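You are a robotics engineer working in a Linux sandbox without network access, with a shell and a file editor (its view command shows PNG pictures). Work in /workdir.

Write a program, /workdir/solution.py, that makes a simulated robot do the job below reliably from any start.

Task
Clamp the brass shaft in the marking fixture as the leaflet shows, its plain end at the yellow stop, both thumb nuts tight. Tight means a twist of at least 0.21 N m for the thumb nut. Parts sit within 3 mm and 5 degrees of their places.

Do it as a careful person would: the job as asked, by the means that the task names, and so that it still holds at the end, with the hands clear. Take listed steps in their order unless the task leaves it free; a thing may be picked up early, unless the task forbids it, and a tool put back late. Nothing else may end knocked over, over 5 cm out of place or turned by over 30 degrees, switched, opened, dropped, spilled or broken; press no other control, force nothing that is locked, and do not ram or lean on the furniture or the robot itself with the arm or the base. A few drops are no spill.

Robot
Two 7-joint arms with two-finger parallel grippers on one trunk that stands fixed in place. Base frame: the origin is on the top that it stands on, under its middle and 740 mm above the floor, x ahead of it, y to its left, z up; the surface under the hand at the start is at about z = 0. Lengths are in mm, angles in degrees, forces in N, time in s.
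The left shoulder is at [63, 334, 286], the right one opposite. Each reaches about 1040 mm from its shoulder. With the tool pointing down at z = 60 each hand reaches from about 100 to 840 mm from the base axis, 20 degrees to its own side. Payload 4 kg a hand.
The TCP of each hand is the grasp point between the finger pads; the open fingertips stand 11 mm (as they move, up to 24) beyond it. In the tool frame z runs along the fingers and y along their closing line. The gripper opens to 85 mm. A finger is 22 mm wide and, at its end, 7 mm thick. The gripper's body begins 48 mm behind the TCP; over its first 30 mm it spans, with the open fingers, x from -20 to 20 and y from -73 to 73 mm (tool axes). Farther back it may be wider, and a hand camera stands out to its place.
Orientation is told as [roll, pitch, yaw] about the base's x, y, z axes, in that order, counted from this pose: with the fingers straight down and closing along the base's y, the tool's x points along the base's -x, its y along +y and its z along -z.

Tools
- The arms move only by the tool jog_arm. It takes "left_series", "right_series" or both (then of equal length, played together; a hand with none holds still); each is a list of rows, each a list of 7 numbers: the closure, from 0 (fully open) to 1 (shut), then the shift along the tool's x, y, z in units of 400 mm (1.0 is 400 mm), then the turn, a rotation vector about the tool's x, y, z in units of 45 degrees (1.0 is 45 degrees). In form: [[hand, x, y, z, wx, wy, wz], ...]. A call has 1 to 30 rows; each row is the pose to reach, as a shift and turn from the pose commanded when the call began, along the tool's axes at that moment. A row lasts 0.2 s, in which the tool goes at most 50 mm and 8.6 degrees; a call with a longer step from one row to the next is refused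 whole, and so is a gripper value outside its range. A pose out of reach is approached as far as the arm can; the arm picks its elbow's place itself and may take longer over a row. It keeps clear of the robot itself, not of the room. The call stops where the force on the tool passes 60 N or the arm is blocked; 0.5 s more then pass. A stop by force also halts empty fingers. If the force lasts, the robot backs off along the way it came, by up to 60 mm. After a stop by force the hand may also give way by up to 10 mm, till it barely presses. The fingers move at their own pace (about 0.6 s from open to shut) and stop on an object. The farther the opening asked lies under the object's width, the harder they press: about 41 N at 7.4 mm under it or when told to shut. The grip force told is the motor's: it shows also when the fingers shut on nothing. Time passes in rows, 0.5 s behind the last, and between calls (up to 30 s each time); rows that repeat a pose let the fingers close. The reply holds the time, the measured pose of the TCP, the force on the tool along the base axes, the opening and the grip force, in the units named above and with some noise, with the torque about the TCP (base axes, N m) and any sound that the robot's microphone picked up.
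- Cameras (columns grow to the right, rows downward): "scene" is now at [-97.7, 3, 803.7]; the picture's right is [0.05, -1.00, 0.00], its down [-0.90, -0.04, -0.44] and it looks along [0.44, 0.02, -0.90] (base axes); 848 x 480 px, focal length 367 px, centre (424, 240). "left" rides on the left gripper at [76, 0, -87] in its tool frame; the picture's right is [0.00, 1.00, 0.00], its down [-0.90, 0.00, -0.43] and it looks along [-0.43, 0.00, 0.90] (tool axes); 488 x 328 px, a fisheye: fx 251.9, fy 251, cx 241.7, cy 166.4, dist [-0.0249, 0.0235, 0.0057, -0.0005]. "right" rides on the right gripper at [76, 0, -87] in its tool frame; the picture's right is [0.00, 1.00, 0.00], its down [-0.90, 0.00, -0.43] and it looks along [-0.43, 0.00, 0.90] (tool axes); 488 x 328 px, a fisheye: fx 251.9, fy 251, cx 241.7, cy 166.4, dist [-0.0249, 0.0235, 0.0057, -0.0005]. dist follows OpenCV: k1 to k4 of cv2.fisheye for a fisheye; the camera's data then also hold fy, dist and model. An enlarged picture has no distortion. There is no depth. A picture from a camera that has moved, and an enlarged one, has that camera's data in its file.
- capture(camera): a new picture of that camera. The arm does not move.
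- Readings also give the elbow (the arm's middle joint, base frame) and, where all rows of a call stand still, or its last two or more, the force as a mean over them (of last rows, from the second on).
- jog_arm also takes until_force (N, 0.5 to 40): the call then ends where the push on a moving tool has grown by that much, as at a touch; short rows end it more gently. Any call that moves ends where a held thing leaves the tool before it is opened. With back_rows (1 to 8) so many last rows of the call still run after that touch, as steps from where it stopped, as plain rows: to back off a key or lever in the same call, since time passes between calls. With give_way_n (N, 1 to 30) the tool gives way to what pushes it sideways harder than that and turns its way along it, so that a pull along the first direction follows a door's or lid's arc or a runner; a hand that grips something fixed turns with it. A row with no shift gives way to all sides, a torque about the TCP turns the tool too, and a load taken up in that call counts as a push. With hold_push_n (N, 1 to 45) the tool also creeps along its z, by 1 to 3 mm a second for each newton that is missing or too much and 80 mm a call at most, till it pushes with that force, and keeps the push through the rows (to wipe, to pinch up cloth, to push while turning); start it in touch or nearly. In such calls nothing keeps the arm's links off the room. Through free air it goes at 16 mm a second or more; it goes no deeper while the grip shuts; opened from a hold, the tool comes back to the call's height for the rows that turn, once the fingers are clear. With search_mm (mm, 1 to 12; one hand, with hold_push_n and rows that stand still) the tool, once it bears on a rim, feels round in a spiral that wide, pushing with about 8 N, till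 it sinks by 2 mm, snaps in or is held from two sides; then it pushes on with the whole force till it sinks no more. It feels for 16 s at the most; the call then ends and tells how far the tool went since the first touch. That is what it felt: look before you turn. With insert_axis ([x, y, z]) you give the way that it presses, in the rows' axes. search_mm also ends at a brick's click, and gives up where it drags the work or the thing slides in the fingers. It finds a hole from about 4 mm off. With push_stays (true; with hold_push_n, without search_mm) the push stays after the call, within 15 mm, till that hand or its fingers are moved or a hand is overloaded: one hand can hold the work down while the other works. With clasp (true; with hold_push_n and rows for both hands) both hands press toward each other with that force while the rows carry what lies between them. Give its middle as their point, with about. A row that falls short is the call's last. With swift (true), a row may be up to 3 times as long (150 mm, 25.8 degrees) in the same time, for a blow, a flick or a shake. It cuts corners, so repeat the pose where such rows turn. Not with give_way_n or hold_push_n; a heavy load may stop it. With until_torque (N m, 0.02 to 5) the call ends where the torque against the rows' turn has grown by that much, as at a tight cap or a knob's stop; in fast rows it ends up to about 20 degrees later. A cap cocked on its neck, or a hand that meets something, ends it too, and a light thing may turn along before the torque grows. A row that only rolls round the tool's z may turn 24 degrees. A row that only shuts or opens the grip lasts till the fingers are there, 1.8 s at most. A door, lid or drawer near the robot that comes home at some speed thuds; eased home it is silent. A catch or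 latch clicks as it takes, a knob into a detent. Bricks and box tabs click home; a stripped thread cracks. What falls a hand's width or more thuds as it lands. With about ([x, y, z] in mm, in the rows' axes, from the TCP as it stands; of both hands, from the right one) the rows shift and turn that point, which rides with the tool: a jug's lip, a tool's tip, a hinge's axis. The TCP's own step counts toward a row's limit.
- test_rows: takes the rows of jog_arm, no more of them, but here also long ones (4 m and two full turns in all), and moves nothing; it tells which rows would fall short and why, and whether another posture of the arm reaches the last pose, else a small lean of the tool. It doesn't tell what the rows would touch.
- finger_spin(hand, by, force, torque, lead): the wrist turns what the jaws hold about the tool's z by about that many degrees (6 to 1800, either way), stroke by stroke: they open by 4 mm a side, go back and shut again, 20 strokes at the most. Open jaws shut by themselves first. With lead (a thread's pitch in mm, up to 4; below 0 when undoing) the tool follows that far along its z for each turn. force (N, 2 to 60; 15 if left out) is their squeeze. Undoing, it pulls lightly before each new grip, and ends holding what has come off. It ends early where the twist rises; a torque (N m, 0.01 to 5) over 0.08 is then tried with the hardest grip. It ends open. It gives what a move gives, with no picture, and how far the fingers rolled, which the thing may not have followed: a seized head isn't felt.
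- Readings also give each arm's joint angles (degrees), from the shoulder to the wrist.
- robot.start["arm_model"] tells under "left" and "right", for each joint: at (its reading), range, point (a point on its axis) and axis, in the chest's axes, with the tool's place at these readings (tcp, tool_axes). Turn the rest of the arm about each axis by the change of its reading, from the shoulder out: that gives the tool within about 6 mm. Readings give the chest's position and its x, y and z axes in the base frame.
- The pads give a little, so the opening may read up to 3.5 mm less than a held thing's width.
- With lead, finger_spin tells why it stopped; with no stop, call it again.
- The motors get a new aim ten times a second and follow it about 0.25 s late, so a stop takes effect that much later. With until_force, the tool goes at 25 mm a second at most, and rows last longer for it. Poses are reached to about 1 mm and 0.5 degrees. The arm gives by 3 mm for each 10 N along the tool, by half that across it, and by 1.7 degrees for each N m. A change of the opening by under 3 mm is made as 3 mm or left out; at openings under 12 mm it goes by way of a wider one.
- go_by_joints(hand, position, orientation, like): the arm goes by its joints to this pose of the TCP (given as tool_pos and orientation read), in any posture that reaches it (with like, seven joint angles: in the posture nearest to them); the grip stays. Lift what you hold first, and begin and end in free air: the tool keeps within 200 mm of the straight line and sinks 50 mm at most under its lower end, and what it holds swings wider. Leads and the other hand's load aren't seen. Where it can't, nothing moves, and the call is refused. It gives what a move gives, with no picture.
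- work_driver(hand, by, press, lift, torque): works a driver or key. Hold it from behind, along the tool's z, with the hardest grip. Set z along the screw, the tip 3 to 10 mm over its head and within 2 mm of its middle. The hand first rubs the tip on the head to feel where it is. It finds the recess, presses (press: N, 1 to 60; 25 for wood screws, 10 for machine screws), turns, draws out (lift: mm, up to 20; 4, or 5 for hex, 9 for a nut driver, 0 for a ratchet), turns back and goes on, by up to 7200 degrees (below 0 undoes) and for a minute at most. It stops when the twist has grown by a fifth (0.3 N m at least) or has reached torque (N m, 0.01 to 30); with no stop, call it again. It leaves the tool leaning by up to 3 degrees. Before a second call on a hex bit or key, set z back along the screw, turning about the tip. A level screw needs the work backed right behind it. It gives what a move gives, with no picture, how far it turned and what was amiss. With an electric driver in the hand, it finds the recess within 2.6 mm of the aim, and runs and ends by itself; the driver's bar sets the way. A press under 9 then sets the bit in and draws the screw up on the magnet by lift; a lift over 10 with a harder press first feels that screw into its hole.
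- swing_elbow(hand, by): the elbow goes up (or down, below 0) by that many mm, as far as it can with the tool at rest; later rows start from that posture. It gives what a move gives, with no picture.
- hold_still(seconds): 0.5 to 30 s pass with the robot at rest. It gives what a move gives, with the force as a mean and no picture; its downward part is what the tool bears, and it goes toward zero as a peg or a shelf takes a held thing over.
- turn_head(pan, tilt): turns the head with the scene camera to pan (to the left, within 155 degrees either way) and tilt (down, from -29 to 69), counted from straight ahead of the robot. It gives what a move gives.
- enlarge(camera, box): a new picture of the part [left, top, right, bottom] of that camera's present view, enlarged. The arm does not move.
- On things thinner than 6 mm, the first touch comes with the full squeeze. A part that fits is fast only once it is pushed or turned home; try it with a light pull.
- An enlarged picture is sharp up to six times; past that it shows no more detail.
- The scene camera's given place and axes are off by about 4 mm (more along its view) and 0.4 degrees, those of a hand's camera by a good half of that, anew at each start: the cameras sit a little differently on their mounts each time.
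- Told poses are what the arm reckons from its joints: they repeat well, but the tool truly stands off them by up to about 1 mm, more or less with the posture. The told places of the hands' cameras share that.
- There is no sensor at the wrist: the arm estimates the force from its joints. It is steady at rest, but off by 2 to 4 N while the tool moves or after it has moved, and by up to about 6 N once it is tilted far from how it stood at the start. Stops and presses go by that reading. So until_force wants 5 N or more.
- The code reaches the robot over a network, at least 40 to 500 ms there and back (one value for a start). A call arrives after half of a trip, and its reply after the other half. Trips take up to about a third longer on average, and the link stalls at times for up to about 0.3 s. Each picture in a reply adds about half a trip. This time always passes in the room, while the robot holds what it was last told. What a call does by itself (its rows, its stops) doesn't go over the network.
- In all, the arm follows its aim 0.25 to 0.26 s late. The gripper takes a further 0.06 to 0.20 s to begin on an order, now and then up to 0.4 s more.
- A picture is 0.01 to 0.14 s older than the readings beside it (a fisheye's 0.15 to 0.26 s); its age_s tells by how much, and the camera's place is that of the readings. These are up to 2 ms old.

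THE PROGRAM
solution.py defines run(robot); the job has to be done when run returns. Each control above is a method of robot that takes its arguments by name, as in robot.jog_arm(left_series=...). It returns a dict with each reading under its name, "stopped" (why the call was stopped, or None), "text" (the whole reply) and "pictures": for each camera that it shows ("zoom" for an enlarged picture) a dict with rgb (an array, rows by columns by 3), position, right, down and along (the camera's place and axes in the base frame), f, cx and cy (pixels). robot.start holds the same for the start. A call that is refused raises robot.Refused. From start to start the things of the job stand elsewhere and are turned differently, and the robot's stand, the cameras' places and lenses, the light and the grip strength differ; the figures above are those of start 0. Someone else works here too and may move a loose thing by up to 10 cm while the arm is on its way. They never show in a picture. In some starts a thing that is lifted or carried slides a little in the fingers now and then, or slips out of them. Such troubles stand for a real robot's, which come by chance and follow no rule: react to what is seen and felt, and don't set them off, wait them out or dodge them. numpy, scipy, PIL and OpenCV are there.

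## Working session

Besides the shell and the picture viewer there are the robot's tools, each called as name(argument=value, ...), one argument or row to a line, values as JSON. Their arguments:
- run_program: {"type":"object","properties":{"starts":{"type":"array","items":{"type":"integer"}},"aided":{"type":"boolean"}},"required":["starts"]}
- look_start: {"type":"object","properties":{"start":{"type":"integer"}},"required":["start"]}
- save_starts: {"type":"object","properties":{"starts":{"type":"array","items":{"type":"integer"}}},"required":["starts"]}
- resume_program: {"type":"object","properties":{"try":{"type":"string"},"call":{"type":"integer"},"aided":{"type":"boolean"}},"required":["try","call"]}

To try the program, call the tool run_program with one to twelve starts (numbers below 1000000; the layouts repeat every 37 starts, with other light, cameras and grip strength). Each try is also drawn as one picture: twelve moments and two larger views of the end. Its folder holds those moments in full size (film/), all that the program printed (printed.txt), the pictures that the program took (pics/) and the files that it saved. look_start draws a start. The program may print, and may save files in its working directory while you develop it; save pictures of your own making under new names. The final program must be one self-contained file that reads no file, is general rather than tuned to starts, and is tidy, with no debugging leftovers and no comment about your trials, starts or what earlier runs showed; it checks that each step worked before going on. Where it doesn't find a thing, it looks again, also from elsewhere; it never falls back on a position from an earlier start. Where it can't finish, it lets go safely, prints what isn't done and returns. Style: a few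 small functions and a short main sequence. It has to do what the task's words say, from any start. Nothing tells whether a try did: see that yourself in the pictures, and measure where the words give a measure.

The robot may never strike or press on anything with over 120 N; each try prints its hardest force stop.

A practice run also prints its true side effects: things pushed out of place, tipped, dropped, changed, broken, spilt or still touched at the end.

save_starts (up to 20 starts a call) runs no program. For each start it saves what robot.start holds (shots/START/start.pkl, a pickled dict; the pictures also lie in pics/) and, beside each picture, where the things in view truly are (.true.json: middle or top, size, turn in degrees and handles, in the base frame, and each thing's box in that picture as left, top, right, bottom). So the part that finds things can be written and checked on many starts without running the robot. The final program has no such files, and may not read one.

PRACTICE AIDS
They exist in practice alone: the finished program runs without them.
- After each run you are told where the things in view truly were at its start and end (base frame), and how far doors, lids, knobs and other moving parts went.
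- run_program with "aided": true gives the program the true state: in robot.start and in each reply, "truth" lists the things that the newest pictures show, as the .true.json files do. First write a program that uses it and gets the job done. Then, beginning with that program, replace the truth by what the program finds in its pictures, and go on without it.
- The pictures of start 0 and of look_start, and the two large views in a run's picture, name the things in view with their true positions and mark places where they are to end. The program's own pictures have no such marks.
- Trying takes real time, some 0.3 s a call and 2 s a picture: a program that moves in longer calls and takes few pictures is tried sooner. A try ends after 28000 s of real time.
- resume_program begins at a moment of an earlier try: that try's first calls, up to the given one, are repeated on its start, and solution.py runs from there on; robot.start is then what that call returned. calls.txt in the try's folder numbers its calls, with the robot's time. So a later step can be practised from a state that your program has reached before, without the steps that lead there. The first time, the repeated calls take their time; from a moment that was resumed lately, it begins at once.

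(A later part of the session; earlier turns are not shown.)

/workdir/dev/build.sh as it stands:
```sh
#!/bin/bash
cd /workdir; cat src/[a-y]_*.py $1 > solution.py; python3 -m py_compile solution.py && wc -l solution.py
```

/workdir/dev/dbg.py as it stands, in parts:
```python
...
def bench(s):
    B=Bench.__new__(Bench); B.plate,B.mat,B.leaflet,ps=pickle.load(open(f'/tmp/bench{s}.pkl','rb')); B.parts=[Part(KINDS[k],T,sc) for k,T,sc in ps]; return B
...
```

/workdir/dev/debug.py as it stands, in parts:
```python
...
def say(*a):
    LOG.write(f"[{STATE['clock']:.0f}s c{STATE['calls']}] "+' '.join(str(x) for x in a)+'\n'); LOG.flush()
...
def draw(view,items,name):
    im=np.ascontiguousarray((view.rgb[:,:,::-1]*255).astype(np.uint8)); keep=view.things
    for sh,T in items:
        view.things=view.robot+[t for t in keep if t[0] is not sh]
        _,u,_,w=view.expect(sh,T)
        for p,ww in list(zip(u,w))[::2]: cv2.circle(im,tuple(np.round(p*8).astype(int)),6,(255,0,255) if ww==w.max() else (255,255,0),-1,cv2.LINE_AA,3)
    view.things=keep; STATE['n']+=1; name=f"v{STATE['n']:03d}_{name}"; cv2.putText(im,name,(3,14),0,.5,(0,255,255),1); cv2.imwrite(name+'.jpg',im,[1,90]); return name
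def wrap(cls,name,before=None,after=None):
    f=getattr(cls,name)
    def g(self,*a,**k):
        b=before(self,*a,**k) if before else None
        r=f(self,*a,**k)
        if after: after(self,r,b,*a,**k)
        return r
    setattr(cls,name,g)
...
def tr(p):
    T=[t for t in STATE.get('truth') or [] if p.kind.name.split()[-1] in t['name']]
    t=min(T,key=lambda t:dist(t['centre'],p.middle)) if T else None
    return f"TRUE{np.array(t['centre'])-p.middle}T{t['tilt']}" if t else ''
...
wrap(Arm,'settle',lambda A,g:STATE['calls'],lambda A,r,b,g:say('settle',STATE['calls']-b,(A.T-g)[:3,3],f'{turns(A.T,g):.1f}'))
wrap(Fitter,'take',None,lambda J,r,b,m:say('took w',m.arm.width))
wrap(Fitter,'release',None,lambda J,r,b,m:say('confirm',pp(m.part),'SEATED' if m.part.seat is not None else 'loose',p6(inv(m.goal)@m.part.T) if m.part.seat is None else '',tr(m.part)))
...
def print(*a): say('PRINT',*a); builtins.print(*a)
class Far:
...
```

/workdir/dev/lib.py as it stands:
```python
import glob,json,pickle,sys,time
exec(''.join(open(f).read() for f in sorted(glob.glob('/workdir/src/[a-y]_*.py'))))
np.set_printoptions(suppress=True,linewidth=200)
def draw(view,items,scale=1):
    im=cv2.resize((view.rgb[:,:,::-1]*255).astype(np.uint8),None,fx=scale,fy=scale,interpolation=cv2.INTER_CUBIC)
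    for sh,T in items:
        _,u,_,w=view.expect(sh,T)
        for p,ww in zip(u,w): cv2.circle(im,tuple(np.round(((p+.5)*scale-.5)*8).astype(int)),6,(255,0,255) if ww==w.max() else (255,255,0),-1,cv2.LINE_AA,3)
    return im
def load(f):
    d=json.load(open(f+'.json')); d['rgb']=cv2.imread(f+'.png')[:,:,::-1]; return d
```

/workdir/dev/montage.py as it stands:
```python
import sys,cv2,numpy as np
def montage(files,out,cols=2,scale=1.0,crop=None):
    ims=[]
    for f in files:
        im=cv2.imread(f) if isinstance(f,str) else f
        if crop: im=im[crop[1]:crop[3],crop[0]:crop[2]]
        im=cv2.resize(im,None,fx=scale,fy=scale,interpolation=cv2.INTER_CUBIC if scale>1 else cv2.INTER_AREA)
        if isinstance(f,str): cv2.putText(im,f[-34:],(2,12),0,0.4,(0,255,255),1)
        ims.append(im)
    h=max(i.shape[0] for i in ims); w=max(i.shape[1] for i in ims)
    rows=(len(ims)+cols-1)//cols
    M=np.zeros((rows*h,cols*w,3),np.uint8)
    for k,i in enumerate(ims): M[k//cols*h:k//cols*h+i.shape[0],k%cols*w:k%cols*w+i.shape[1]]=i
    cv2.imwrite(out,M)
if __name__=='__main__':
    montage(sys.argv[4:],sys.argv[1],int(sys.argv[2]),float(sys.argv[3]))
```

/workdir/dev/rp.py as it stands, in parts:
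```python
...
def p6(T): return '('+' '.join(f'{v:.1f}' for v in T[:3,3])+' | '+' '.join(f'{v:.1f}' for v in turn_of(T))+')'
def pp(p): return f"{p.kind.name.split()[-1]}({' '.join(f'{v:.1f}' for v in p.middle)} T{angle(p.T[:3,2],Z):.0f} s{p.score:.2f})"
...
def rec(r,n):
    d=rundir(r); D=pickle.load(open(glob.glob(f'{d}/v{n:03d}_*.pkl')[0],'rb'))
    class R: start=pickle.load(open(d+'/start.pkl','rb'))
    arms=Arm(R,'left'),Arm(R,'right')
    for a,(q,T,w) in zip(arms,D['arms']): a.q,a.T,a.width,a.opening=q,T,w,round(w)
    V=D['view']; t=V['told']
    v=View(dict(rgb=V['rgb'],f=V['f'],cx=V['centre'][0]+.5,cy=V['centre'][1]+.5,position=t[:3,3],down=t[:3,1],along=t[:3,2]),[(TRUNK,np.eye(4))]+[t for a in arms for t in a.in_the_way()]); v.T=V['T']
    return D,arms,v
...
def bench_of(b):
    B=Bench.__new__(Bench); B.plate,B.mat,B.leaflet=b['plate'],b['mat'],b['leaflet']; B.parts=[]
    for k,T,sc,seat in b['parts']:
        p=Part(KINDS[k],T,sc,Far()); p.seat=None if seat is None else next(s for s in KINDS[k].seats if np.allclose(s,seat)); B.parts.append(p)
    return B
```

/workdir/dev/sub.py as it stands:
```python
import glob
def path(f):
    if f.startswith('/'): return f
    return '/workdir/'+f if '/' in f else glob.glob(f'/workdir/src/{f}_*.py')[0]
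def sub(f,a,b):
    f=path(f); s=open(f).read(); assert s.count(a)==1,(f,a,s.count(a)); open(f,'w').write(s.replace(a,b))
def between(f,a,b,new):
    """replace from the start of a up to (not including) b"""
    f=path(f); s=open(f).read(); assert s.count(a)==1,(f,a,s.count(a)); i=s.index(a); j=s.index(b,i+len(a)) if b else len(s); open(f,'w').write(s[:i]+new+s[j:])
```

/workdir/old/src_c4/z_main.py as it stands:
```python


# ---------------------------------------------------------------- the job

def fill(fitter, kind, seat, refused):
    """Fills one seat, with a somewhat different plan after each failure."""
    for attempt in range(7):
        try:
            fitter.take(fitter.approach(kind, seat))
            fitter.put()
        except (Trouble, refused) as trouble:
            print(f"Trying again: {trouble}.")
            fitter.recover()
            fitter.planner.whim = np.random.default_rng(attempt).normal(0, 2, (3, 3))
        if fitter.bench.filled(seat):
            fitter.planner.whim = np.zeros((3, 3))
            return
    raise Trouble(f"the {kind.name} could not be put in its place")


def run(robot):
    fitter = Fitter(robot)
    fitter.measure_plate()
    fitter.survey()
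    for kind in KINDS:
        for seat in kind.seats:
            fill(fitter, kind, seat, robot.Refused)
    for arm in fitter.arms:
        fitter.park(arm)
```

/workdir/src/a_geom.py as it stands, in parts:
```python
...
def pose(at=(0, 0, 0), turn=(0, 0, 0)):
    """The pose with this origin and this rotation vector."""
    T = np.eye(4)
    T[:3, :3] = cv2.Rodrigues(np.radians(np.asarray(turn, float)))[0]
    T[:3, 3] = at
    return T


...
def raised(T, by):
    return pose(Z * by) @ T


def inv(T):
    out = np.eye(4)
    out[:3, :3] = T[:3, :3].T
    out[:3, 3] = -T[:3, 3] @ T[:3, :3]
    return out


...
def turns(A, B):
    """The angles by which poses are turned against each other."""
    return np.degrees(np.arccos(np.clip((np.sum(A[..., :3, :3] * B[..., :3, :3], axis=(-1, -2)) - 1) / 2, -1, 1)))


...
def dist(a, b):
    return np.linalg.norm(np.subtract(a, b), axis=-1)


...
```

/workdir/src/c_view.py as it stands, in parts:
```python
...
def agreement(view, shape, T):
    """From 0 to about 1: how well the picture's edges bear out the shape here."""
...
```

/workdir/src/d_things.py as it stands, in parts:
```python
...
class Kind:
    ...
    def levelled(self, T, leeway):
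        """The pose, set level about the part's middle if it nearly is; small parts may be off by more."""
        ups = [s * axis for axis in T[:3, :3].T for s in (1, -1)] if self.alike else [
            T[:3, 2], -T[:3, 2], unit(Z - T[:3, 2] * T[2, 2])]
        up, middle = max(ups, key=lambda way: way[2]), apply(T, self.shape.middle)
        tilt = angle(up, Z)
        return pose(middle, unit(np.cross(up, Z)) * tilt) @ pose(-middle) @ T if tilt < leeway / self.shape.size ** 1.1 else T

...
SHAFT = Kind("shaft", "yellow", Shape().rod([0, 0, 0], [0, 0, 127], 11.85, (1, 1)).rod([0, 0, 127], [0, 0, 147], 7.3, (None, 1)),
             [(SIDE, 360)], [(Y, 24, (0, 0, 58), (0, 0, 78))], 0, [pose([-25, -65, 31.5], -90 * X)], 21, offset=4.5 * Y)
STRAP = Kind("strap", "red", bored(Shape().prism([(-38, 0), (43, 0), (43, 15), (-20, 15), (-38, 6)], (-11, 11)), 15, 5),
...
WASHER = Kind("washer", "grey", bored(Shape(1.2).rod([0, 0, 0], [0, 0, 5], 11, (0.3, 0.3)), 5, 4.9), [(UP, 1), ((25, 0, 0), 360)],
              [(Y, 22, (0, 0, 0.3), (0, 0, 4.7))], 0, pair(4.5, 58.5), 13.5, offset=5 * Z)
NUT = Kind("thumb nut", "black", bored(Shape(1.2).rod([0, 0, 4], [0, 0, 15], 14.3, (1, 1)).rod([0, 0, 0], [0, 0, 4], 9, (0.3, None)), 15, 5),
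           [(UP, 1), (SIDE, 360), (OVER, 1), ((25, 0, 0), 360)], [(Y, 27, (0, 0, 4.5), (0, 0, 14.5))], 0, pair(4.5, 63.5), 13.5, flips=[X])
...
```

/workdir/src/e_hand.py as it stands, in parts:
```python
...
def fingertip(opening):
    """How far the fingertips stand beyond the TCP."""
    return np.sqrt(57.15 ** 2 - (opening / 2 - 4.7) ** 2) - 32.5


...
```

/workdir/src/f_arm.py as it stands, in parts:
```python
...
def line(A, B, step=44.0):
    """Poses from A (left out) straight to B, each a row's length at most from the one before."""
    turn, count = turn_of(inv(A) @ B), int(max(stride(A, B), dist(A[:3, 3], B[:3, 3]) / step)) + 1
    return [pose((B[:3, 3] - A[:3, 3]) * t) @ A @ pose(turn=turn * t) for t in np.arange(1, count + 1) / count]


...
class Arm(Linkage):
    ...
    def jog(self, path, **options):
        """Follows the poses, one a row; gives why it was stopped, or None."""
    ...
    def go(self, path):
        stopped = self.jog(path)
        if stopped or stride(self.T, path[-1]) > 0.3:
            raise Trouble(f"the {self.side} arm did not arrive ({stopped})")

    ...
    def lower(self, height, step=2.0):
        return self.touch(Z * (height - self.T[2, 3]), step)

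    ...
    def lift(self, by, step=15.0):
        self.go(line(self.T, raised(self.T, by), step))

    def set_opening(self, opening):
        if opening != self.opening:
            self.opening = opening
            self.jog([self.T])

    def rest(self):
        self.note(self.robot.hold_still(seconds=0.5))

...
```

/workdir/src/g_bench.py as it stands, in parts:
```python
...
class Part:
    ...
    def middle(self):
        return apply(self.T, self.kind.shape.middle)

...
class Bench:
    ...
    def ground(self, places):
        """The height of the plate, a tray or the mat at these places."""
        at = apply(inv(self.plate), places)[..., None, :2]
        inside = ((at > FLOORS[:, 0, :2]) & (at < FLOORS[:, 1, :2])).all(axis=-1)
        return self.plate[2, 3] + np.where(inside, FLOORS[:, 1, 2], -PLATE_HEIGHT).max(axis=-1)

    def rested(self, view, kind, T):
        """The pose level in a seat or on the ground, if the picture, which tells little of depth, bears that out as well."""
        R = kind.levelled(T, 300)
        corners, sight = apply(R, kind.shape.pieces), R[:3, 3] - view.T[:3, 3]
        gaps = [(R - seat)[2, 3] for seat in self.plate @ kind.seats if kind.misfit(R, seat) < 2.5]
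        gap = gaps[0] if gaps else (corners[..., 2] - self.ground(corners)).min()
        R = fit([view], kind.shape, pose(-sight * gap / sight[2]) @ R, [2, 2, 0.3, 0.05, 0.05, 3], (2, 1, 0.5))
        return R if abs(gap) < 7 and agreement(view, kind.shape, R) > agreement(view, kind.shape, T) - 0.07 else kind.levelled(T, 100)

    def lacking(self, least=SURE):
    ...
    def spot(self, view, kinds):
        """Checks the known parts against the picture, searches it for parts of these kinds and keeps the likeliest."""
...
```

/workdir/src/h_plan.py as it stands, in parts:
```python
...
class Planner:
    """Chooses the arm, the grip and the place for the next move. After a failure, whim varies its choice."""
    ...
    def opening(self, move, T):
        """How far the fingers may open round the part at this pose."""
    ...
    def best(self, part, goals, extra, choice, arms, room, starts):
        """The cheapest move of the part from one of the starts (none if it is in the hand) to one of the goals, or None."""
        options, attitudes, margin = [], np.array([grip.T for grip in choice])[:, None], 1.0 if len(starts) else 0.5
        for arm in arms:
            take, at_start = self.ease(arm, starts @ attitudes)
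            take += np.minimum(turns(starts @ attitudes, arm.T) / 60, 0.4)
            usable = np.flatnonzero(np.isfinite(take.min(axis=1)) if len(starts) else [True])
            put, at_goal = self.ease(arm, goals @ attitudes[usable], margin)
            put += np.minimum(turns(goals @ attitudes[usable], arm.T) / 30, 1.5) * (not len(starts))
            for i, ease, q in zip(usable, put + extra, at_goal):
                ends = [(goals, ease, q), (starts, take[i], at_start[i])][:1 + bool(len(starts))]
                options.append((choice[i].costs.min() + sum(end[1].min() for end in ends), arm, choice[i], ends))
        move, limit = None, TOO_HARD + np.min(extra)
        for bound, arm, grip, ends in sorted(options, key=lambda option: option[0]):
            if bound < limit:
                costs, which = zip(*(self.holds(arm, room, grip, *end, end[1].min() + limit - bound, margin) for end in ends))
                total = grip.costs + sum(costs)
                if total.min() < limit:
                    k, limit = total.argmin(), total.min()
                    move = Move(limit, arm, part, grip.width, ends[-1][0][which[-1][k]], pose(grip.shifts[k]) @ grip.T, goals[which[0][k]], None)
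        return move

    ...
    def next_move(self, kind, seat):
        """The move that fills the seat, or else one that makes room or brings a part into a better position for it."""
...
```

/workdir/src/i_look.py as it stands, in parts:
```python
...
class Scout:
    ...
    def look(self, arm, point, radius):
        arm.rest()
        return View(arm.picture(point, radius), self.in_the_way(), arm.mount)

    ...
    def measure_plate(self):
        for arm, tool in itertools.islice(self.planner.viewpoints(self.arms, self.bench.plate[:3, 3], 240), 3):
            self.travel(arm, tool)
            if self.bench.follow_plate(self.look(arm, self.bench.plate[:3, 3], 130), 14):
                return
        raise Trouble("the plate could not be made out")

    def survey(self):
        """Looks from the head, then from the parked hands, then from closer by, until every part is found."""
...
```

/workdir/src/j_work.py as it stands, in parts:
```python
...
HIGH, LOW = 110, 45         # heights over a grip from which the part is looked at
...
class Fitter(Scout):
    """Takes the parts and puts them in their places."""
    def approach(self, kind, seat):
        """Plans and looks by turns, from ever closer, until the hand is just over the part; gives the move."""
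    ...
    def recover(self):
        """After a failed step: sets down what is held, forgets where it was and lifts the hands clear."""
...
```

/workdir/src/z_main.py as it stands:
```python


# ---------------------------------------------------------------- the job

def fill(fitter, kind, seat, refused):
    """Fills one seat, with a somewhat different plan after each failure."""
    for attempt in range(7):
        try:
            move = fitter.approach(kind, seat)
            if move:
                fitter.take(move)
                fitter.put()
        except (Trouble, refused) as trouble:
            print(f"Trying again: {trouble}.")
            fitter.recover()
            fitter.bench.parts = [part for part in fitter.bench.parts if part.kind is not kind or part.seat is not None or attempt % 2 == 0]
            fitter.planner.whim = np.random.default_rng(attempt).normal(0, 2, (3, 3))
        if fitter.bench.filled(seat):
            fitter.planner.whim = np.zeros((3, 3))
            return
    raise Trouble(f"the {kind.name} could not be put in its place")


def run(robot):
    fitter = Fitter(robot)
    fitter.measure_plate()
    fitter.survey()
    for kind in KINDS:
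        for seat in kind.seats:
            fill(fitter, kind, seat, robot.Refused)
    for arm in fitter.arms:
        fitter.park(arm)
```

```bash
cd /workdir && dev/lg 020_start0 'FILL washer' 90 190; ls runs/020_start0 | head -80 | tr '\n' ' '
```

```text
c425 FILL washer
c425 plan washer(305.7 -83.2 9.5 T0 s0.97) seat right w22 c2.2 L0/0 TRUE[ 2.3 0.2 -0.5]T0
c429 go_by_joints stopped: None | 
c434 v023_spot washer(307.0 -81.2 4.3 T0 s0.91) washer(262.9 -118.1 4.4 T0 s0.89) nut(316.4 -190.6 13.9 T0 s0.58) lack ['thumb nut']
c434 plan nut(316.4 -190.6 13.9 T0 s0.58) ASIDE right w27 c2.0 L0/0 TRUE[0.6 0.6 0.1]T0
c437 go_by_joints stopped: None | 
c439 v024_spot washer(262.7 -115.7 3.7 T0 s0.83) nut(317.1 -191.3 16.9 T0 s0.74) nut(302.8 -300.6 7.8 T0 s0.68)
c439 plan nut(317.1 -191.3 16.9 T0 s0.74) ASIDE right w27 c2.1 L0/0 TRUE[-0.1 1.3 -2.9]T0
c443 v025_spot nut(317.7 -191.2 13.9 T0 s0.87)
c443 plan nut(317.7 -191.2 13.9 T0 s0.87) ASIDE right w27 c1.7 L0/0 TRUE[-0.7 1.2 0.1]T0
c447 touch left -0.1 moved [ 0. 0.3 -6.2] dF [0.8 0.6 0.1]
c451 v026_hold slip (1.0 1.1 -1.4 | 0 0 0) a0.86 w27.3 nut(318.8 -190.6 60.5 T0 s0.87) ASIDE right w27 c1.7 L0/0 TRUE[-0.8 0.6 -1.5]T0
c451 took w 27.3
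c454 v027_hold slip (0.9 0.5 -0.6 | 0 0 0) a0.88 w27.3 nut(460.6 -179.8 38.0 T0 s0.87) ASIDE right w27 c1.7 L0/0 TRUE[-1.6 0.8 -2. ]T0
c456 touch left 4.6 moved [ -0.2 -0.3 -13.5] dF [ 0.1 -0.3 0.3]
c460 v028_spot nut(460.0 -179.9 10.7 T0 s0.85)
c460 confirm nut(460.0 -179.9 10.7 T0 s0.85) loose (-0.1 -0.2 2.8 | 0 0 -8.1) TRUE[-1. 0.9 -2.7]T0
c460 PRINT Trying again: no way was found to bring the washer to its place.
c466 go_by_joints stopped: None | 
c474 v029_spot washer(304.7 -80.6 13.4 T26 s0.99) washer(264.4 -117.3 8.8 T0 s0.92)
c476 v030_spot 
c478 v031_spot 
c478 plan washer(304.7 -80.6 13.4 T26 s0.99) seat left w22 c2.1 L11/15 TRUE[ 3.3 -2.4 -4.4]T0
c483 v032_spot washer(305.3 -83.7 2.7 T0 s1.01) washer(263.5 -120.0 8.8 T0 s0.84)
c483 plan washer(263.5 -120.0 8.8 T0 s0.84) seat right w22 c2.8 L0/0 TRUE[1.5 1. 0.2]T0
c486 go_by_joints stopped: None | 
c490 go_by_joints stopped: None | 
c492 v033_spot washer(308.6 -83.8 8.9 T0 s0.86) washer(265.5 -120.1 8.8 T0 s0.83)
c492 plan washer(308.6 -83.8 8.9 T0 s0.86) seat right w22 c2.4 L0/0 TRUE[-0.6 0.8 0.1]T0
c495 v034_spot washer(308.6 -84.0 8.8 T0 s0.84) washer(265.5 -120.1 8.8 T0 s0.77)
c495 plan washer(265.5 -120.1 8.8 T0 s0.77) seat right w22 c2.4 L0/0 TRUE[-0.5 1.1 0.2]T0
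c498 v035_spot washer(308.8 -83.7 8.9 T0 s0.89) washer(265.7 -120.0 8.8 T0 s0.86)
c498 plan washer(308.8 -83.7 8.9 T0 s0.89) seat right w22 c2.4 L0/0 TRUE[-0.8 0.7 0.1]T0
c501 v036_spot washer(308.6 -84.0 8.8 T0 s0.85) washer(265.5 -120.2 8.8 T0 s0.77)
c501 plan washer(265.5 -120.2 8.8 T0 s0.77) seat right w22 c2.4 L0/0 TRUE[-0.5 1.2 0.2]T0
c504 v037_spot washer(308.6 -83.8 8.9 T0 s0.90) washer(265.5 -120.1 8.8 T0 s0.85)
c504 plan washer(308.6 -83.8 8.9 T0 s0.90) seat right w22 c2.4 L0/0 TRUE[-0.6 0.8 0.1]T0
c507 v038_spot washer(308.6 -83.9 8.8 T0 s0.85) washer(265.5 -120.1 8.8 T0 s0.79)
c507 plan washer(265.5 -120.1 8.8 T0 s0.79) seat right w22 c2.4 L0/0 TRUE[-0.5 1.1 0.2]T0
c510 v039_spot washer(308.7 -84.0 8.9 T0 s0.88) washer(265.6 -120.2 8.8 T0 s0.84)
c510 plan washer(308.7 -84.0 8.9 T0 s0.88) seat right w22 c2.4 L0/0 TRUE[-0.7 1. 0.1]T0
c513 v040_spot washer(308.7 -83.8 8.8 T0 s0.84) washer(265.6 -120.1 8.8 T0 s0.78)
c513 plan washer(265.6 -120.1 8.8 T0 s0.78) seat right w22 c2.4 L0/0 TRUE[-0.6 1.1 0.2]T0
c516 v041_spot washer(308.8 -83.7 8.9 T0 s0.88) washer(265.7 -120.0 8.8 T0 s0.84)
c516 plan washer(308.8 -83.7 8.9 T0 s0.88) seat right w22 c2.4 L0/0 TRUE[-0.8 0.7 0.1]T0
c519 v042_spot washer(308.7 -83.9 8.8 T0 s0.83) washer(265.6 -120.2 8.8 T0 s0.80)
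c519 plan washer(308.7 -83.9 8.8 T0 s0.83) seat right w22 c2.4 L0/0 TRUE[-0.7 0.9 0.2]T0
c522 v043_spot washer(308.6 -83.6 8.9 T0 s0.96)
c522 PRINT Trying again: the washer could not be made out.
c526 plan washer(308.6 -83.6 8.9 T0 s0.96) seat right w22 c2.5 L0/0 TRUE[-0.6 0.6 0.1]T0
c529 v044_spot washer(308.7 -84.1 8.8 T0 s0.82) washer(265.6 -120.3 8.8 T0 s0.78)
c529 plan washer(265.6 -120.3 8.8 T0 s0.78) seat right w22 c2.5 L0/0 TRUE[-0.6 1.3 0.2]T0
c532 v045_spot washer(308.6 -83.9 8.9 T0 s0.89) washer(265.4 -120.1 8.8 T0 s0.85)
c532 plan washer(308.6 -83.9 8.9 T0 s0.89) seat right w22 c2.5 L0/0 TRUE[-0.6 0.9 0.1]T0
c535 v046_spot washer(308.5 -84.1 8.8 T0 s0.84) washer(265.4 -120.3 8.8 T0 s0.79)
c535 plan washer(265.4 -120.3 8.8 T0 s0.79) seat right w22 c2.5 L0/0 TRUE[-0.4 1.3 0.2]T0
c538 v047_spot washer(308.8 -83.9 8.9 T0 s0.86) washer(265.7 -120.2 8.8 T0 s0.81)
c538 plan washer(308.8 -83.9 8.9 T0 s0.86) seat right w22 c2.5 L0/0 TRUE[-0.8 0.9 0.1]T0
c541 v048_spot washer(308.6 -83.9 8.8 T0 s0.83) washer(265.5 -120.2 8.8 T0 s0.78)
c541 plan washer(265.5 -120.2 8.8 T0 s0.78) seat right w22 c2.5 L0/0 TRUE[-0.5 1.2 0.2]T0
c544 v049_spot washer(308.7 -83.9 8.9 T0 s0.87) washer(265.6 -120.2 8.8 T0 s0.83)
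c544 plan washer(308.7 -83.9 8.9 T0 s0.87) seat right w22 c2.5 L0/0 TRUE[-0.7 0.9 0.1]T0
c547 v050_spot washer(308.6 -83.9 8.8 T0 s0.86) washer(265.5 -120.1 8.8 T0 s0.77)
c547 plan washer(265.5 -120.1 8.8 T0 s0.77) seat right w22 c2.5 L0/0 TRUE[-0.5 1.1 0.2]T0
c550 v051_spot washer(308.6 -84.0 8.9 T0 s0.88) washer(265.5 -120.2 8.8 T0 s0.84)
c550 plan washer(308.6 -84.0 8.9 T0 s0.88) seat right w22 c2.5 L0/0 TRUE[-0.6 1. 0.1]T0
c553 v052_spot washer(308.5 -83.6 8.8 T0 s0.83) washer(265.4 -119.8 8.8 T0 s0.77)
c553 plan washer(265.4 -119.8 8.8 T0 s0.77) seat right w22 c2.5 L0/0 TRUE[-0.4 0.8 0.2]T0
c556 v053_spot washer(308.7 -83.7 8.9 T0 s0.88) washer(265.6 -120.0 8.8 T0 s0.83)
c556 plan washer(308.7 -83.7 8.9 T0 s0.88) seat right w22 c2.5 L0/0 TRUE[-0.7 0.7 0.1]T0
c559 v054_spot washer(308.5 -83.9 8.8 T0 s0.81) washer(265.4 -120.1 8.8 T0 s0.76)
c559 plan washer(265.4 -120.1 8.8 T0 s0.76) seat right w22 c2.5 L0/0 TRUE[-0.4 1.1 0.2]T0
c562 v055_spot washer(308.8 -83.8 8.9 T0 s0.88) washer(265.6 -120.0 8.8 T0 s0.83)
c562 PRINT Trying again: the washer could not be made out.
c568 go_by_joints stopped: None | 
c576 v056_spot washer(307.2 -81.1 8.8 T0 s0.98) washer(264.4 -117.3 8.8 T0 s0.92)
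c578 v057_spot 
c580 v058_spot 
c580 plan washer(307.2 -81.1 8.8 T0 s0.98) seat right w22 c2.7 L0/0 TRUE[ 0.8 -1.9 0.2]T0
c585 v059_spot washer(306.7 -83.9 5.2 T0 s0.72) washer(270.7 -119.3 12.9 T24 s0.61)
c585 plan washer(270.7 -119.3 12.9 T24 s0.61) seat left w22 c2.8 L16/8 TRUE[-5.7 0.3 -3.9]T0
c592 v060_spot washer(307.7 -83.2 8.8 T0 s0.88) washer(263.2 -120.3 3.1 T0 s0.86)
c592 plan washer(307.7 -83.2 8.8 T0 s0.88) seat right w22 c2.7 L0/0 TRUE[0.3 0.2 0.2]T0
c595 go_by_joints stopped: None | 
c599 v061_spot washer(306.3 -84.4 3.8 T0 s0.69) washer(264.6 -119.8 8.8 T0 s0.60)
c599 plan washer(264.6 -119.8 8.8 T0 s0.60) seat right w22 c2.8 L0/0 TRUE[0.4 0.8 0.2]T0
c603 go_by_joints stopped: None | 
c605 v062_spot washer(309.0 -84.0 8.9 T0 s0.86) washer(265.8 -120.3 8.8 T0 s0.82)
c605 plan washer(309.0 -84.0 8.9 T0 s0.86) seat right w22 c2.4 L0/0 TRUE[-1. 1. 0.1]T0
c608 v063_spot washer(308.5 -84.0 8.8 T0 s0.83) washer(265.4 -120.1 8.8 T0 s0.77)
c608 plan washer(265.4 -120.1 8.8 T0 s0.77) seat right w22 c2.4 L0/0 TRUE[-0.4 1.1 0.2]T0
calls.txt film film.png log.txt pics printed.txt solution.py start.pkl state_c307.pkl state_c359.pkl state_c392.pkl state_c425.pkl state_c668.pkl v001_spot.jpg v001_spot.pkl v002_spot.jpg v002_spot.pkl v003_hold.jpg v003_hold.pkl v004_hold.jpg v004_hold.pkl v005_hold.jpg v005_hold.pkl v006_spot.jpg v006_spot.pkl v007_spot.jpg v007_spot.pkl v008_spot.jpg v008_spot.pkl v009_spot.jpg v009_spot.pkl v010_spot.jpg v010_spot.pkl v011_spot.jpg v011_spot.pkl v012_spot.jpg v012_spot.pkl v013_hold.jpg v013_hold.pkl v014_hold.jpg v014_hold.pkl v015_hold.jpg v015_hold.pkl v016_spot.jpg v016_spot.pkl v017_spot.jpg v017_spot.pkl v018_spot.jpg v018_spot.pkl v019_hold.jpg v019_hold.pkl v020_hold.jpg v020_hold.pkl v021_hold.jpg v021_hold.pkl v022_spot.jpg v022_spot.pkl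 v023_spot.jpg v023_spot.pkl v024_spot.jpg v024_spot.pkl v025_spot.jpg v025_spot.pkl v026_hold.jpg v026_hold.pkl v027_hold.jpg v027_hold.pkl v028_spot.jpg v028_spot.pkl v029_spot.jpg v029_spot.pkl v030_spot.jpg v030_spot.pkl v031_spot.jpg v031_spot.pkl v032_spot.jpg v032_spot.pkl v033_spot.jpg v033_spot.pkl v034_spot.jpg 
```

```bash
cd /workdir && dev/lg 020_start0 '^c63' 60 190 | tail -52 | head -44; python3 dev/montage.py /tmp/m.png 3 1 runs/020_start0/v023_spot.jpg runs/020_start0/v032_spot.jpg runs/020_start0/v033_spot.jpg
```

```text
c639 plan washer(308.7 -83.7 8.9 T0 s0.89) seat right w22 c2.3 L0/0 TRUE[-0.7 0.7 0.1]T0
c642 v073_spot washer(308.5 -84.1 8.8 T0 s0.84) washer(265.4 -120.4 8.8 T0 s0.79)
c642 plan washer(308.5 -84.1 8.8 T0 s0.84) seat right w22 c2.3 L0/0 TRUE[-0.5 1.1 0.2]T0
c645 v074_spot washer(308.9 -83.7 8.9 T0 s0.95)
c645 plan washer(308.9 -83.7 8.9 T0 s0.95) seat right w22 c2.2 L0/0 TRUE[-0.9 0.7 0.1]T0
c651 touch left 0.2 moved [ 0.1 0. -9.1] dF [-0.9 -0.7 0. ]
c655 v075_hold slip (0.5 1.4 -0.6 | -0.1 0 0) a0.97 w21.6 washer(309.3 -85.2 52.7 T0 s0.95) seat right w22 c0.6 L0/0 TRUE[-0.3 1.2 -0.7]T1
c655 took w 21.6
c658 v076_hold slip (0.3 0.2 -0.5 | -0.1 0 0) a0.88 w21.6 plate (1.5 -3.0 0.5 | 0 0 -0.1) washer(309.0 47.1 132.5 T0 s0.95) seat right w22 c0.6 L0/0 TRUE[-1. 0.9 -1.5]T1
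c661 v077_hold slip (-0.4 -0.4 1.3 | 0 0 0) a0.91 w21.6 plate (0.3 0.1 0.2 | 0 0 0) washer(309.9 43.1 100.9 T0 s0.95) seat right w22 c0.6 L0/0 TRUE[-0.9 0.9 0.1]T0
c664 touch left -0.4 moved [ -0.2 0.2 -20. ] dF [ 0.6 -0.7 1.5]
c668 v078_spot washer(310.2 43.4 80.3 T0 s0.90)
c668 confirm washer(310.2 43.4 80.3 T0 s0.90) SEATED TRUE[-1.2 1.6 -2.3]T0
c668 FILL washer
c668 plan washer(265.4 -120.4 8.8 T0 s0.79) seat right w22 c2.8 L0/0 TRUE[-0.4 1.4 0.2]T0
c672 v079_spot washer(265.9 -119.7 9.8 T0 s0.86)
c672 plan washer(265.9 -119.7 9.8 T0 s0.86) seat right w22 c2.3 L0/0 TRUE[-0.9 0.7 -0.8]T0
c676 v080_spot washer(265.6 -119.6 9.9 T0 s0.97)
c676 plan washer(265.6 -119.6 9.9 T0 s0.97) seat right w22 c2.3 L0/0 TRUE[-0.6 0.6 -0.9]T0
c682 touch left -0.2 moved [ 0.2 0.2 -9.4] dF [ 0.4 0.5 -0.1]
c684 PRINT Trying again: the fingers did not close squarely on the washer.
c688 plan washer(265.6 -119.6 9.9 T0 s0.97) seat right w22 c5.5 L0/0 TRUE[13.4 36.6 -0.9]T0
c691 v081_spot washer(279.3 -84.3 9.8 T0 s0.66)
c691 plan washer(279.3 -84.3 9.8 T0 s0.66) seat left w22 c5.2 L7/8 TRUE[-0.3 1.3 -0.8]T0
c694 go_by_joints stopped: None | 
c699 v082_spot washer(275.9 -84.3 4.0 T0 s0.92)
c699 PRINT Trying again: no way was found to bring the washer to its place.
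c705 go_by_joints stopped: None | 
c713 v083_spot washer(279.9 -84.8 9.8 T0 s0.93)
c715 v084_spot 
c717 v085_spot 
c717 plan washer(279.9 -84.8 9.8 T0 s0.93) seat left w22 c2.7 L0/0 TRUE[-0.9 1.8 -0.8]T0
c722 v086_spot washer(275.7 -84.1 4.7 T0 s0.90)
c722 PRINT Trying again: no way was found to bring the washer to its place.
c726 PRINT Trying again: no way was found to bring the washer to its place.
c739 v087_spot washer(279.9 -84.8 9.8 T0 s0.93)
c741 v088_spot 
c743 v089_spot 
c743 plan washer(279.9 -84.8 9.8 T0 s0.93) seat right w22 c2.8 L0/0 TRUE[-0.9 1.8 -0.8]T0
c748 v090_spot washer(277.4 -84.6 6.4 T0 s0.79)
c748 PRINT Trying again: no way was found to bring the washer to its place.
c752 PRINT Trying again: no way was found to bring the washer to its place.
c765 v091_spot washer(279.9 -84.8 9.8 T0 s0.92)
c767 v092_spot 
```

View /tmp/m.png

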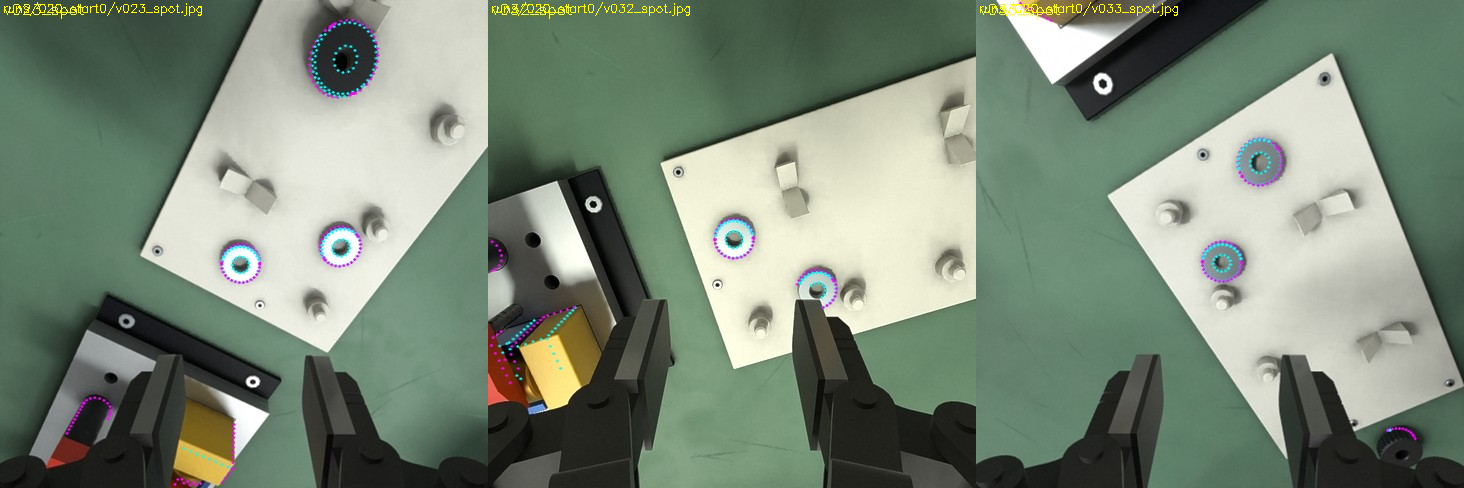

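```bash
cd /workdir && sed -n '1,3p' runs/020_start0/calls.txt | cut -c1-200; grep -nE '^ *(64[5-9]|65[0-5]|67[6-9]|68[0-6])\b' runs/020_start0/calls.txt | cut -c1-260; ls runs/020_start0/pics | head -5; ls runs/020_start0/pics | wc -l
```

```text
1 0.9 s jog_arm
2 3.9 s swing_elbow
3 4.9 s jog_arm
645:645 1406.2 s enlarge
646:646 1409.8 s jog_arm
647:647 1410.8 s jog_arm
648:648 1411.8 s jog_arm
649:649 1412.9 s jog_arm
650:650 1415.3 s jog_arm
651:651 1417.1 s jog_arm
652:652 1418.4 s jog_arm
653:653 1420.0 s jog_arm
654:654 1421.3 s hold_still
655:655 1421.7 s enlarge
676:676 1454.7 s enlarge
677:677 1457.7 s jog_arm
678:678 1458.8 s jog_arm
679:679 1459.8 s jog_arm
680:680 1460.8 s jog_arm
681:681 1463.3 s jog_arm
682:682 1465.1 s jog_arm
683:683 1466.6 s jog_arm
684:684 1468.0 s jog_arm
685:685 1469.4 s hold_still
686:686 1470.4 s jog_arm
349_zoom.json
349_zoom.png
353_zoom.json
353_zoom.png
356_zoom.json
262
```

```bash
cd /workdir && dev/py - <<'E'
from rp import *
np.set_printoptions(suppress=True,precision=2,linewidth=200)
for n in (74,80):
    D,arms,v=rec('020_start0',n); B=bench_of(D['after']); P=Planner(B,arms)
    m=P.next_move(WASHER,WASHER.seats[0 if n==74 else 1]); tool=m.start@m.grasp
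    print(pp(m.part),p6(tool),'tip z',tool[2,3]-fingertip(22),'open',P.opening(m,m.start),'plate',p6(B.plate),'ground',B.ground(m.part.middle))
    print([ (t['name'],t['centre'],t.get('size')) for t in D['truth'] if 'washer' in t['name']])
E
```

```text
washer(308.9 -83.7 8.9 T0 s0.95) (308.9 -83.7 31.5 | 155.9 90.0 -0.0) tip z 7.217560625879145 open 38 plate (304.0 96.4 18.3 | 0.0 0.0 0.0) ground 6.328321399837286
[('thick washer', [308.0, -83.0, 9.0], [22.0, 22.0, 5.0]), ('thick washer', [265.0, -119.0, 9.0], [22.0, 22.0, 5.0])]
washer(265.6 -119.6 9.9 T0 s0.97) (265.6 -119.6 32.9 | 155.9 90.0 -0.0) tip z 8.6179024328342 open 38 plate (305.5 93.3 19.3 | 0.0 0.0 0.3) ground 7.3298425951223365
[('thick washer', [309.0, 45.0, 78.0], [22.0, 22.0, 5.0]), ('thick washer', [265.0, -119.0, 9.0], [22.0, 22.0, 5.0])]
```

```bash
cd /workdir && grep -E 'settle' runs/020_start0/log.txt | tail -8; dev/py - <<'E'
from rp import *
np.set_printoptions(suppress=True,precision=2,linewidth=200)
for n in (75,76,77):
    D,arms,v=rec('020_start0',n); print(p6(D['grasp']),p6(inv(arms[1].T)@D['T']),arms[1].T[:3,3],[(t['centre']) for t in D['truth'] if 'washer' in t['name']])
E
python3 dev/montage.py /tmp/m.png 3 1 runs/020_start0/v075_hold.jpg runs/020_start0/v080_spot.jpg runs/020_start0/v081_spot.jpg
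```

```text
[720s c371] settle 4 [ 0.4 -0.2  0.6] 0.1
[743s c387] settle 3 [ 0.1  0.1 -0.4] 0.5
[776s c403] settle 4 [0.5 0.2 0.6] 0.2
[804s c420] settle 4 [-0.  -0.6  0.1] 0.4
[921s c445] settle 2 [-0.2 -0.2 -0.5] 0.3
[1413s c649] settle 4 [ 0.  -0.6  0.5] 0.1
[1432s c663] settle 2 [0.  0.2 0.1] 0.2
[1461s c680] settle 4 [-0.   0.6 -0.7] 0.3
(-1.0 0.4 23.6 | -0.2 -180.0 0.2) (-0.5 1.0 22.9 | -0.2 -180.0 0.3) [308.7 -84.2  73.1] [[309.0, -84.0, 52.0], [265.0, -119.0, 9.0]]
(-0.5 -1.0 22.9 | 0.2 180.0 -0.3) (-0.2 1.2 22.4 | 0.2 180.0 -0.4) [308.1  47.9 152.4] [[308.0, 48.0, 131.0], [265.0, -119.0, 9.0]]
(-0.2 -1.1 22.5 | -0.2 -180.0 0.4) (-0.6 0.9 23.7 | 0.2 180.0 -0.4) [309.6  44.1 122.1] [[309.0, 44.0, 101.0], [265.0, -119.0, 9.0]]
```

View /tmp/m.png

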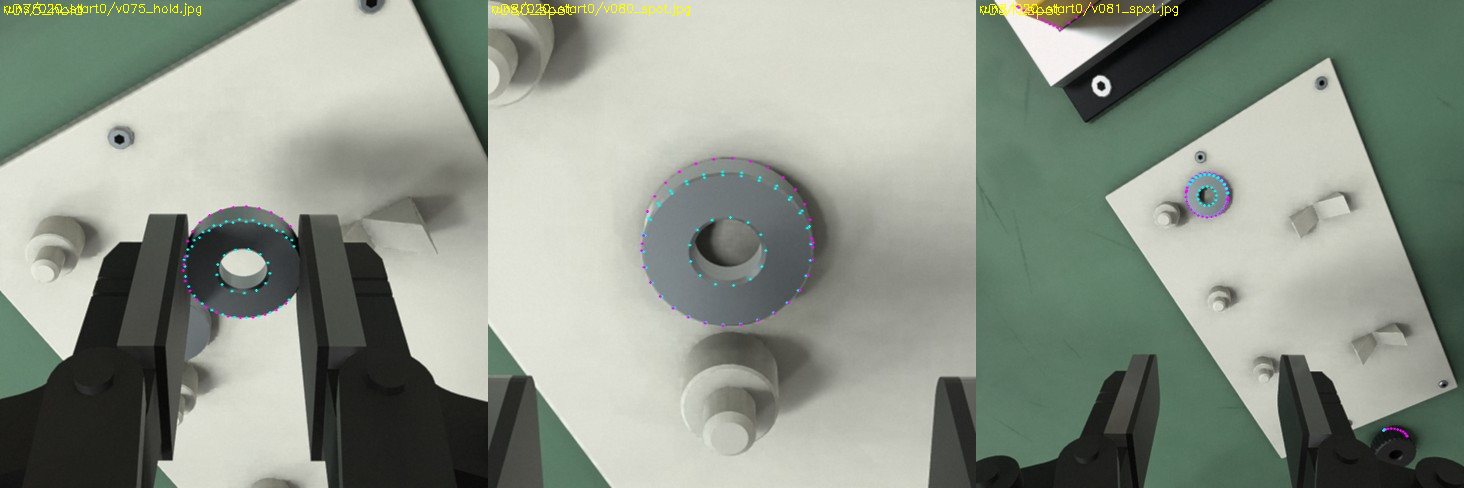

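```bash
cd /workdir && mkdir -p old/src_c5 && cp src/*.py old/src_c5/ && dev/py - <<'E'
from sub import *
sub('h',"""            take += np.minimum(turns(starts @ attitudes, arm.T) / 60, 0.4)
""","""            take += np.minimum(turns(starts @ attitudes, arm.T) / 60, 0.4) + min(dist(part.middle[:2], arm.T[:2, 3]) / 80, 0.8)
""")
sub('g',"""        return R if abs(gap) < 7 and agreement(view, kind.shape, R) > agreement(view, kind.shape, T) - 0.07 else kind.levelled(T, 100)
""","""        if gap < 3.5 and kind in (WASHER, NUT) or abs(gap) < 7 and agreement(view, kind.shape, R) > agreement(view, kind.shape, T) - 0.07:
            return R
        return kind.levelled(T, 100)
""")
sub('d',"[pose([-25, -65, 31.5], -90 * X)], 21, offset=4.5 * Y)","[pose([-25, -65.7, 31.5], -90 * X)], 21, offset=5.2 * Y)")
sub('dev/debug.py',"wrap(Fitter,'take'","wrap(Arm,'set_opening',lambda A,o:(A.opening,A.T[:3,3],A.force),lambda A,r,b,o:say('  grip',b[0],'->',o,'w',A.width,'moved',A.T[:3,3]-b[1],'dF',A.force-b[2]) if o<b[0] and b[0]<70 else 0)\nwrap(Fitter,'take'")
E
cat > /tmp/exp_w.py <<'E'
def _run(robot):
    J=Fitter(robot); J.measure_plate(); J.survey()
    for trial in range(16):
        try:
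            m=J.approach(WASHER,WASHER.seats[0]); arm=m.arm; tool=m.start@m.grasp
            opening=(38,30)[trial%2]; mode=trial//2%2
            arm.set_opening(opening); arm.go(line(arm.T,raised(tool,6)))
            F0=arm.force
            if mode==0: arm.lower(tool[2,3]-3)
            else:
                arm.lower(tool[2,3]-7,1); z1=arm.T[2,3]; F1=arm.force; arm.rest(); say('  touch z',round(z1-tool[2,3],1),F1-F0,'rest',round(arm.T[2,3]-tool[2,3],1),arm.force-F0)
                arm.jog([raised(arm.T,1.5)])
            say('  before',(arm.T-tool)[:3,3],arm.force-F0,'tool z',round(tool[2,3],1))
            arm.set_opening(14); T=arm.T; w=arm.width
            arm.lift(10); v=J.look(arm,m.part.middle+10*Z,40); n=draw(v,[],'grip')
            say('TRIAL',trial,'open',opening,'mode',mode,'w',w,arm.width,n,tr(m.part))
            arm.go(line(arm.T,raised(T,1),5)); arm.set_opening(32); arm.lift(LOW)
            m.part.view=Far(); J.bench.spot(J.look(arm,m.part.middle,60),[WASHER])
        except Trouble as e: print(e); J.recover()
E
dev/build.sh "src/z_main.py dev/debug.py /tmp/exp_w.py"
```

```text
1559 solution.py
```

run_program(
  starts=[0],
  aided=true,
)

```text
start 0: the program ran to its end; ended at 464 s after 263 calls; force stops 0; side effects: none; picture: runs/021_start0/film.png
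truly, at the start (base frame, mm): end stop middle [171.0, 252.0, 26.0], turned -96.0 degrees; turned brass shaft middle [422.0, -191.0, 13.0], turned -11.0 degrees; vee block middle [440.0, 423.0, 21.0], turned -107.0 degrees; heel post middle [401.0, 84.0, 27.0], turned 159.0 degrees; clamp strap middle [172.0, -291.0, 8.0], turned 52.0 degrees; thick washer middle [308.0, -83.0, 9.0], turned -80.0 degrees; vee block middle [127.0, 182.0, 21.0], turned -139.0 degrees; heel post middle [459.0, 216.0, 27.0], turned 153.0 degrees; clamp strap middle [434.0, 17.0, 8.0], turned -33.0 degrees; thick washer middle [265.0, -119.0, 9.0], turned -88.0 degrees; thumb nut middle [317.0, -190.0, 14.0], turned 104.0 degrees; thumb nut middle [304.0, -300.0, 8.0], turned -134.0 degrees; leaflet middle [601.0, 118.0, 133.0], turned -93.0 degrees
truly, at the end (base frame, mm): end stop middle [171.0, 252.0, 26.0], turned -96.0 degrees; turned brass shaft middle [422.0, -191.0, 13.0], turned -11.0 degrees; vee block middle [440.0, 423.0, 21.0], turned -107.0 degrees; heel post middle [401.0, 84.0, 27.0], turned 159.0 degrees; clamp strap middle [172.0, -291.0, 8.0], turned 52.0 degrees; thick washer middle [310.0, -83.0, 9.0], turned -75.0 degrees; vee block middle [127.0, 182.0, 21.0], turned -139.0 degrees; heel post middle [459.0, 216.0, 27.0], turned 153.0 degrees; clamp strap middle [434.0, 17.0, 8.0], turned -33.0 degrees; thick washer middle [265.0, -119.0, 9.0], turned -88.0 degrees; thumb nut middle [317.0, -190.0, 14.0], turned 104.0 degrees; thumb nut middle [304.0, -300.0, 8.0], turned -134.0 degrees; leaflet middle [601.0, 118.0, 133.0], turned -93.0 degrees
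```

```bash
cd /workdir && grep -E 'TRIAL|touch z|before|grip 3|PRINT' runs/021_start0/log.txt | grep -v '38 -> 30' | sed -E 's/^\[[0-9]+s c[0-9]+\] +//; s/  +/ /g' | cut -c1-130 | head -60
```

```text
before [-0.3 -0.2 -3.4] [0.3 1.7 0.4] tool z 32.0
grip 38 -> 14 w 21.6 moved [0.3 0.1 1.4] dF [-0.4 -0.4 1.1]
TRIAL 0 open 38 mode 0 w 21.6 21.6 v006_grip TRUE[ 0. -0. 9.1]T0
before [ 0. 0. -2.4] [ 0.1 -0.6 -0.4] tool z 31.9
grip 30 -> 14 w 21.6 moved [0.1 0. 0.5] dF [0. 1.1 2.7]
TRIAL 1 open 30 mode 0 w 21.6 21.6 v008_grip TRUE[0.1 0. 9.1]T0
touch z -3.4 [ 1.1 0.3 -0.3] rest -3.4 [ 1.1 0.4 -0.6]
before [ 0.4 -0.7 -2.1] [ 0.8 -0.3 -1.4] tool z 32.0
grip 38 -> 14 w 21.1 moved [-0.1 -0.1 0.1] dF [ 0.1 0.1 -0.6]
TRIAL 2 open 38 mode 1 w 21.1 21.1 v010_grip TRUE[-0.2 -0. 10.1]T0
touch z -2.4 [0.8 0.3 0.5] rest -2.4 [0.3 0.1 0.3]
before [ 0.1 0.3 -1.2] [ 0.8 -0.2 -0.6] tool z 31.9
grip 30 -> 14 w 21.1 moved [-0.1 -0.1 0.1] dF [-0.1 -0.2 0.3]
TRIAL 3 open 30 mode 1 w 21.1 21.1 v012_grip TRUE[-0. 0.4 9.1]T0
before [-0.1 0.3 -3.1] [ 0.7 0.9 -0.2] tool z 31.9
grip 38 -> 14 w 21.1 moved [ 0. -0.1 1.4] dF [ 0.2 -1.1 2.8]
TRIAL 4 open 38 mode 0 w 21.1 21.1 v014_grip TRUE[0.1 0.5 8.1]T0
before [ 0.1 0.3 -2.2] [-1.5 0.5 3.4] tool z 31.9
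grip 30 -> 14 w 21.1 moved [0.3 0.3 0.5] dF [ 0.4 0.9 -0.9]
TRIAL 5 open 30 mode 0 w 21.1 21.1 v016_grip TRUE[ 0.2 -0.5 8.1]T0
touch z -3.2 [0.9 0.7 0. ] rest -3.2 [0.6 0.7 0. ]
before [-0.2 0.6 -2. ] [ 0.4 0.4 -1.3] tool z 31.9
grip 38 -> 14 w 21.1 moved [-0.1 -0.1 0.1] dF [-0.1 0.8 0.1]
TRIAL 6 open 38 mode 1 w 21.1 21.1 v018_grip TRUE[-0.1 -0.4 9.1]T0
touch z -2.6 [-0.8 0.1 0.6] rest -2.6 [-1.1 0.1 1. ]
before [-0. -0. -1.3] [-1.4 0. -0.9] tool z 31.9
grip 30 -> 14 w 21.1 moved [-0.1 -0.1 0. ] dF [ 0.2 -0.1 0. ]
TRIAL 7 open 30 mode 1 w 21.1 21.1 v020_grip TRUE[-0.7 -0. 10.1]T0
before [-0.2 -0.1 -3.3] [-0.4 -0.2 1.8] tool z 32.0
grip 38 -> 14 w 21.1 moved [0.4 0. 1.2] dF [-0.1 -0.6 0.9]
TRIAL 8 open 38 mode 0 w 21.1 21.1 v022_grip TRUE[0. 0.4 8.1]T0
before [ 0.5 -0.4 -2.5] [-0.7 -0.2 0.5] tool z 31.9
grip 30 -> 14 w 21.1 moved [0. 0.3 0.6] dF [-0.5 -0.2 1.9]
TRIAL 9 open 30 mode 0 w 21.1 21.1 v024_grip TRUE[-0. -0.3 9.1]T0
touch z -3.4 [ 0. -0.8 -0.4] rest -3.4 [ 0.2 -0.9 0.1]
before [ 0.3 -0.1 -2. ] [-0.7 -1.7 -0.8] tool z 31.9
grip 38 -> 14 w 21.1 moved [0. 0. 0.1] dF [ 0.2 -0.1 0.3]
TRIAL 10 open 38 mode 1 w 21.1 21.1 v026_grip TRUE[-0.2 0.5 9.1]T0
touch z -2.6 [ 0.3 -0.8 2.2] rest -2.6 [ 0.3 -0.9 2.1]
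before [ 0.5 0.3 -1.4] [ 0.4 -1. 1. ] tool z 31.9
grip 30 -> 14 w 21.1 moved [-0.1 0. 0. ] dF [ 0.1 -0.2 0.1]
TRIAL 11 open 30 mode 1 w 21.1 21.1 v028_grip TRUE[ 0.8 0.3 10.1]T0
before [ 0.3 -0.5 -3. ] [-1. -0.3 -0.9] tool z 31.9
grip 38 -> 14 w 21.1 moved [0.4 0.5 1.1] dF [ 0.5 -0.2 2.5]
TRIAL 12 open 38 mode 0 w 21.1 21.1 v030_grip TRUE[-0.4 -0.5 8.1]T0
before [-0.1 0.1 -2.3] [ 0.6 -0.4 0.6] tool z 31.9
grip 30 -> 14 w 21.1 moved [0.4 0.4 0.6] dF [ 0.2 -0.5 2.1]
TRIAL 13 open 30 mode 0 w 21.1 21.1 v032_grip TRUE[-0.2 -0.3 9.1]T0
touch z -3.0 [-0.1 -0.7 -0.1] rest -3.0 [ 0.1 -0.4 -0.3]
before [ 0.4 -0.4 -2.1] [-0.3 -0.9 -2.1] tool z 31.9
grip 38 -> 14 w 21.1 moved [0. 0.1 0.3] dF [-0.5 -0.2 0.8]
TRIAL 14 open 38 mode 1 w 21.1 21.1 v034_grip TRUE[-0.7 0.6 10.1]T0
touch z -2.5 [-0.8 0.9 0. ] rest -2.5 [-0.7 0.6 0.1]
before [ 0.5 -0.1 -0.9] [-0.2 1.4 -0.7] tool z 31.9
grip 30 -> 14 w 21.1 moved [0. 0. 0.] dF [-0.2 -0.1 0. ]
TRIAL 15 open 30 mode 1 w 21.1 21.1 v036_grip TRUE[ 0.3 0.5 10.1]T0
```

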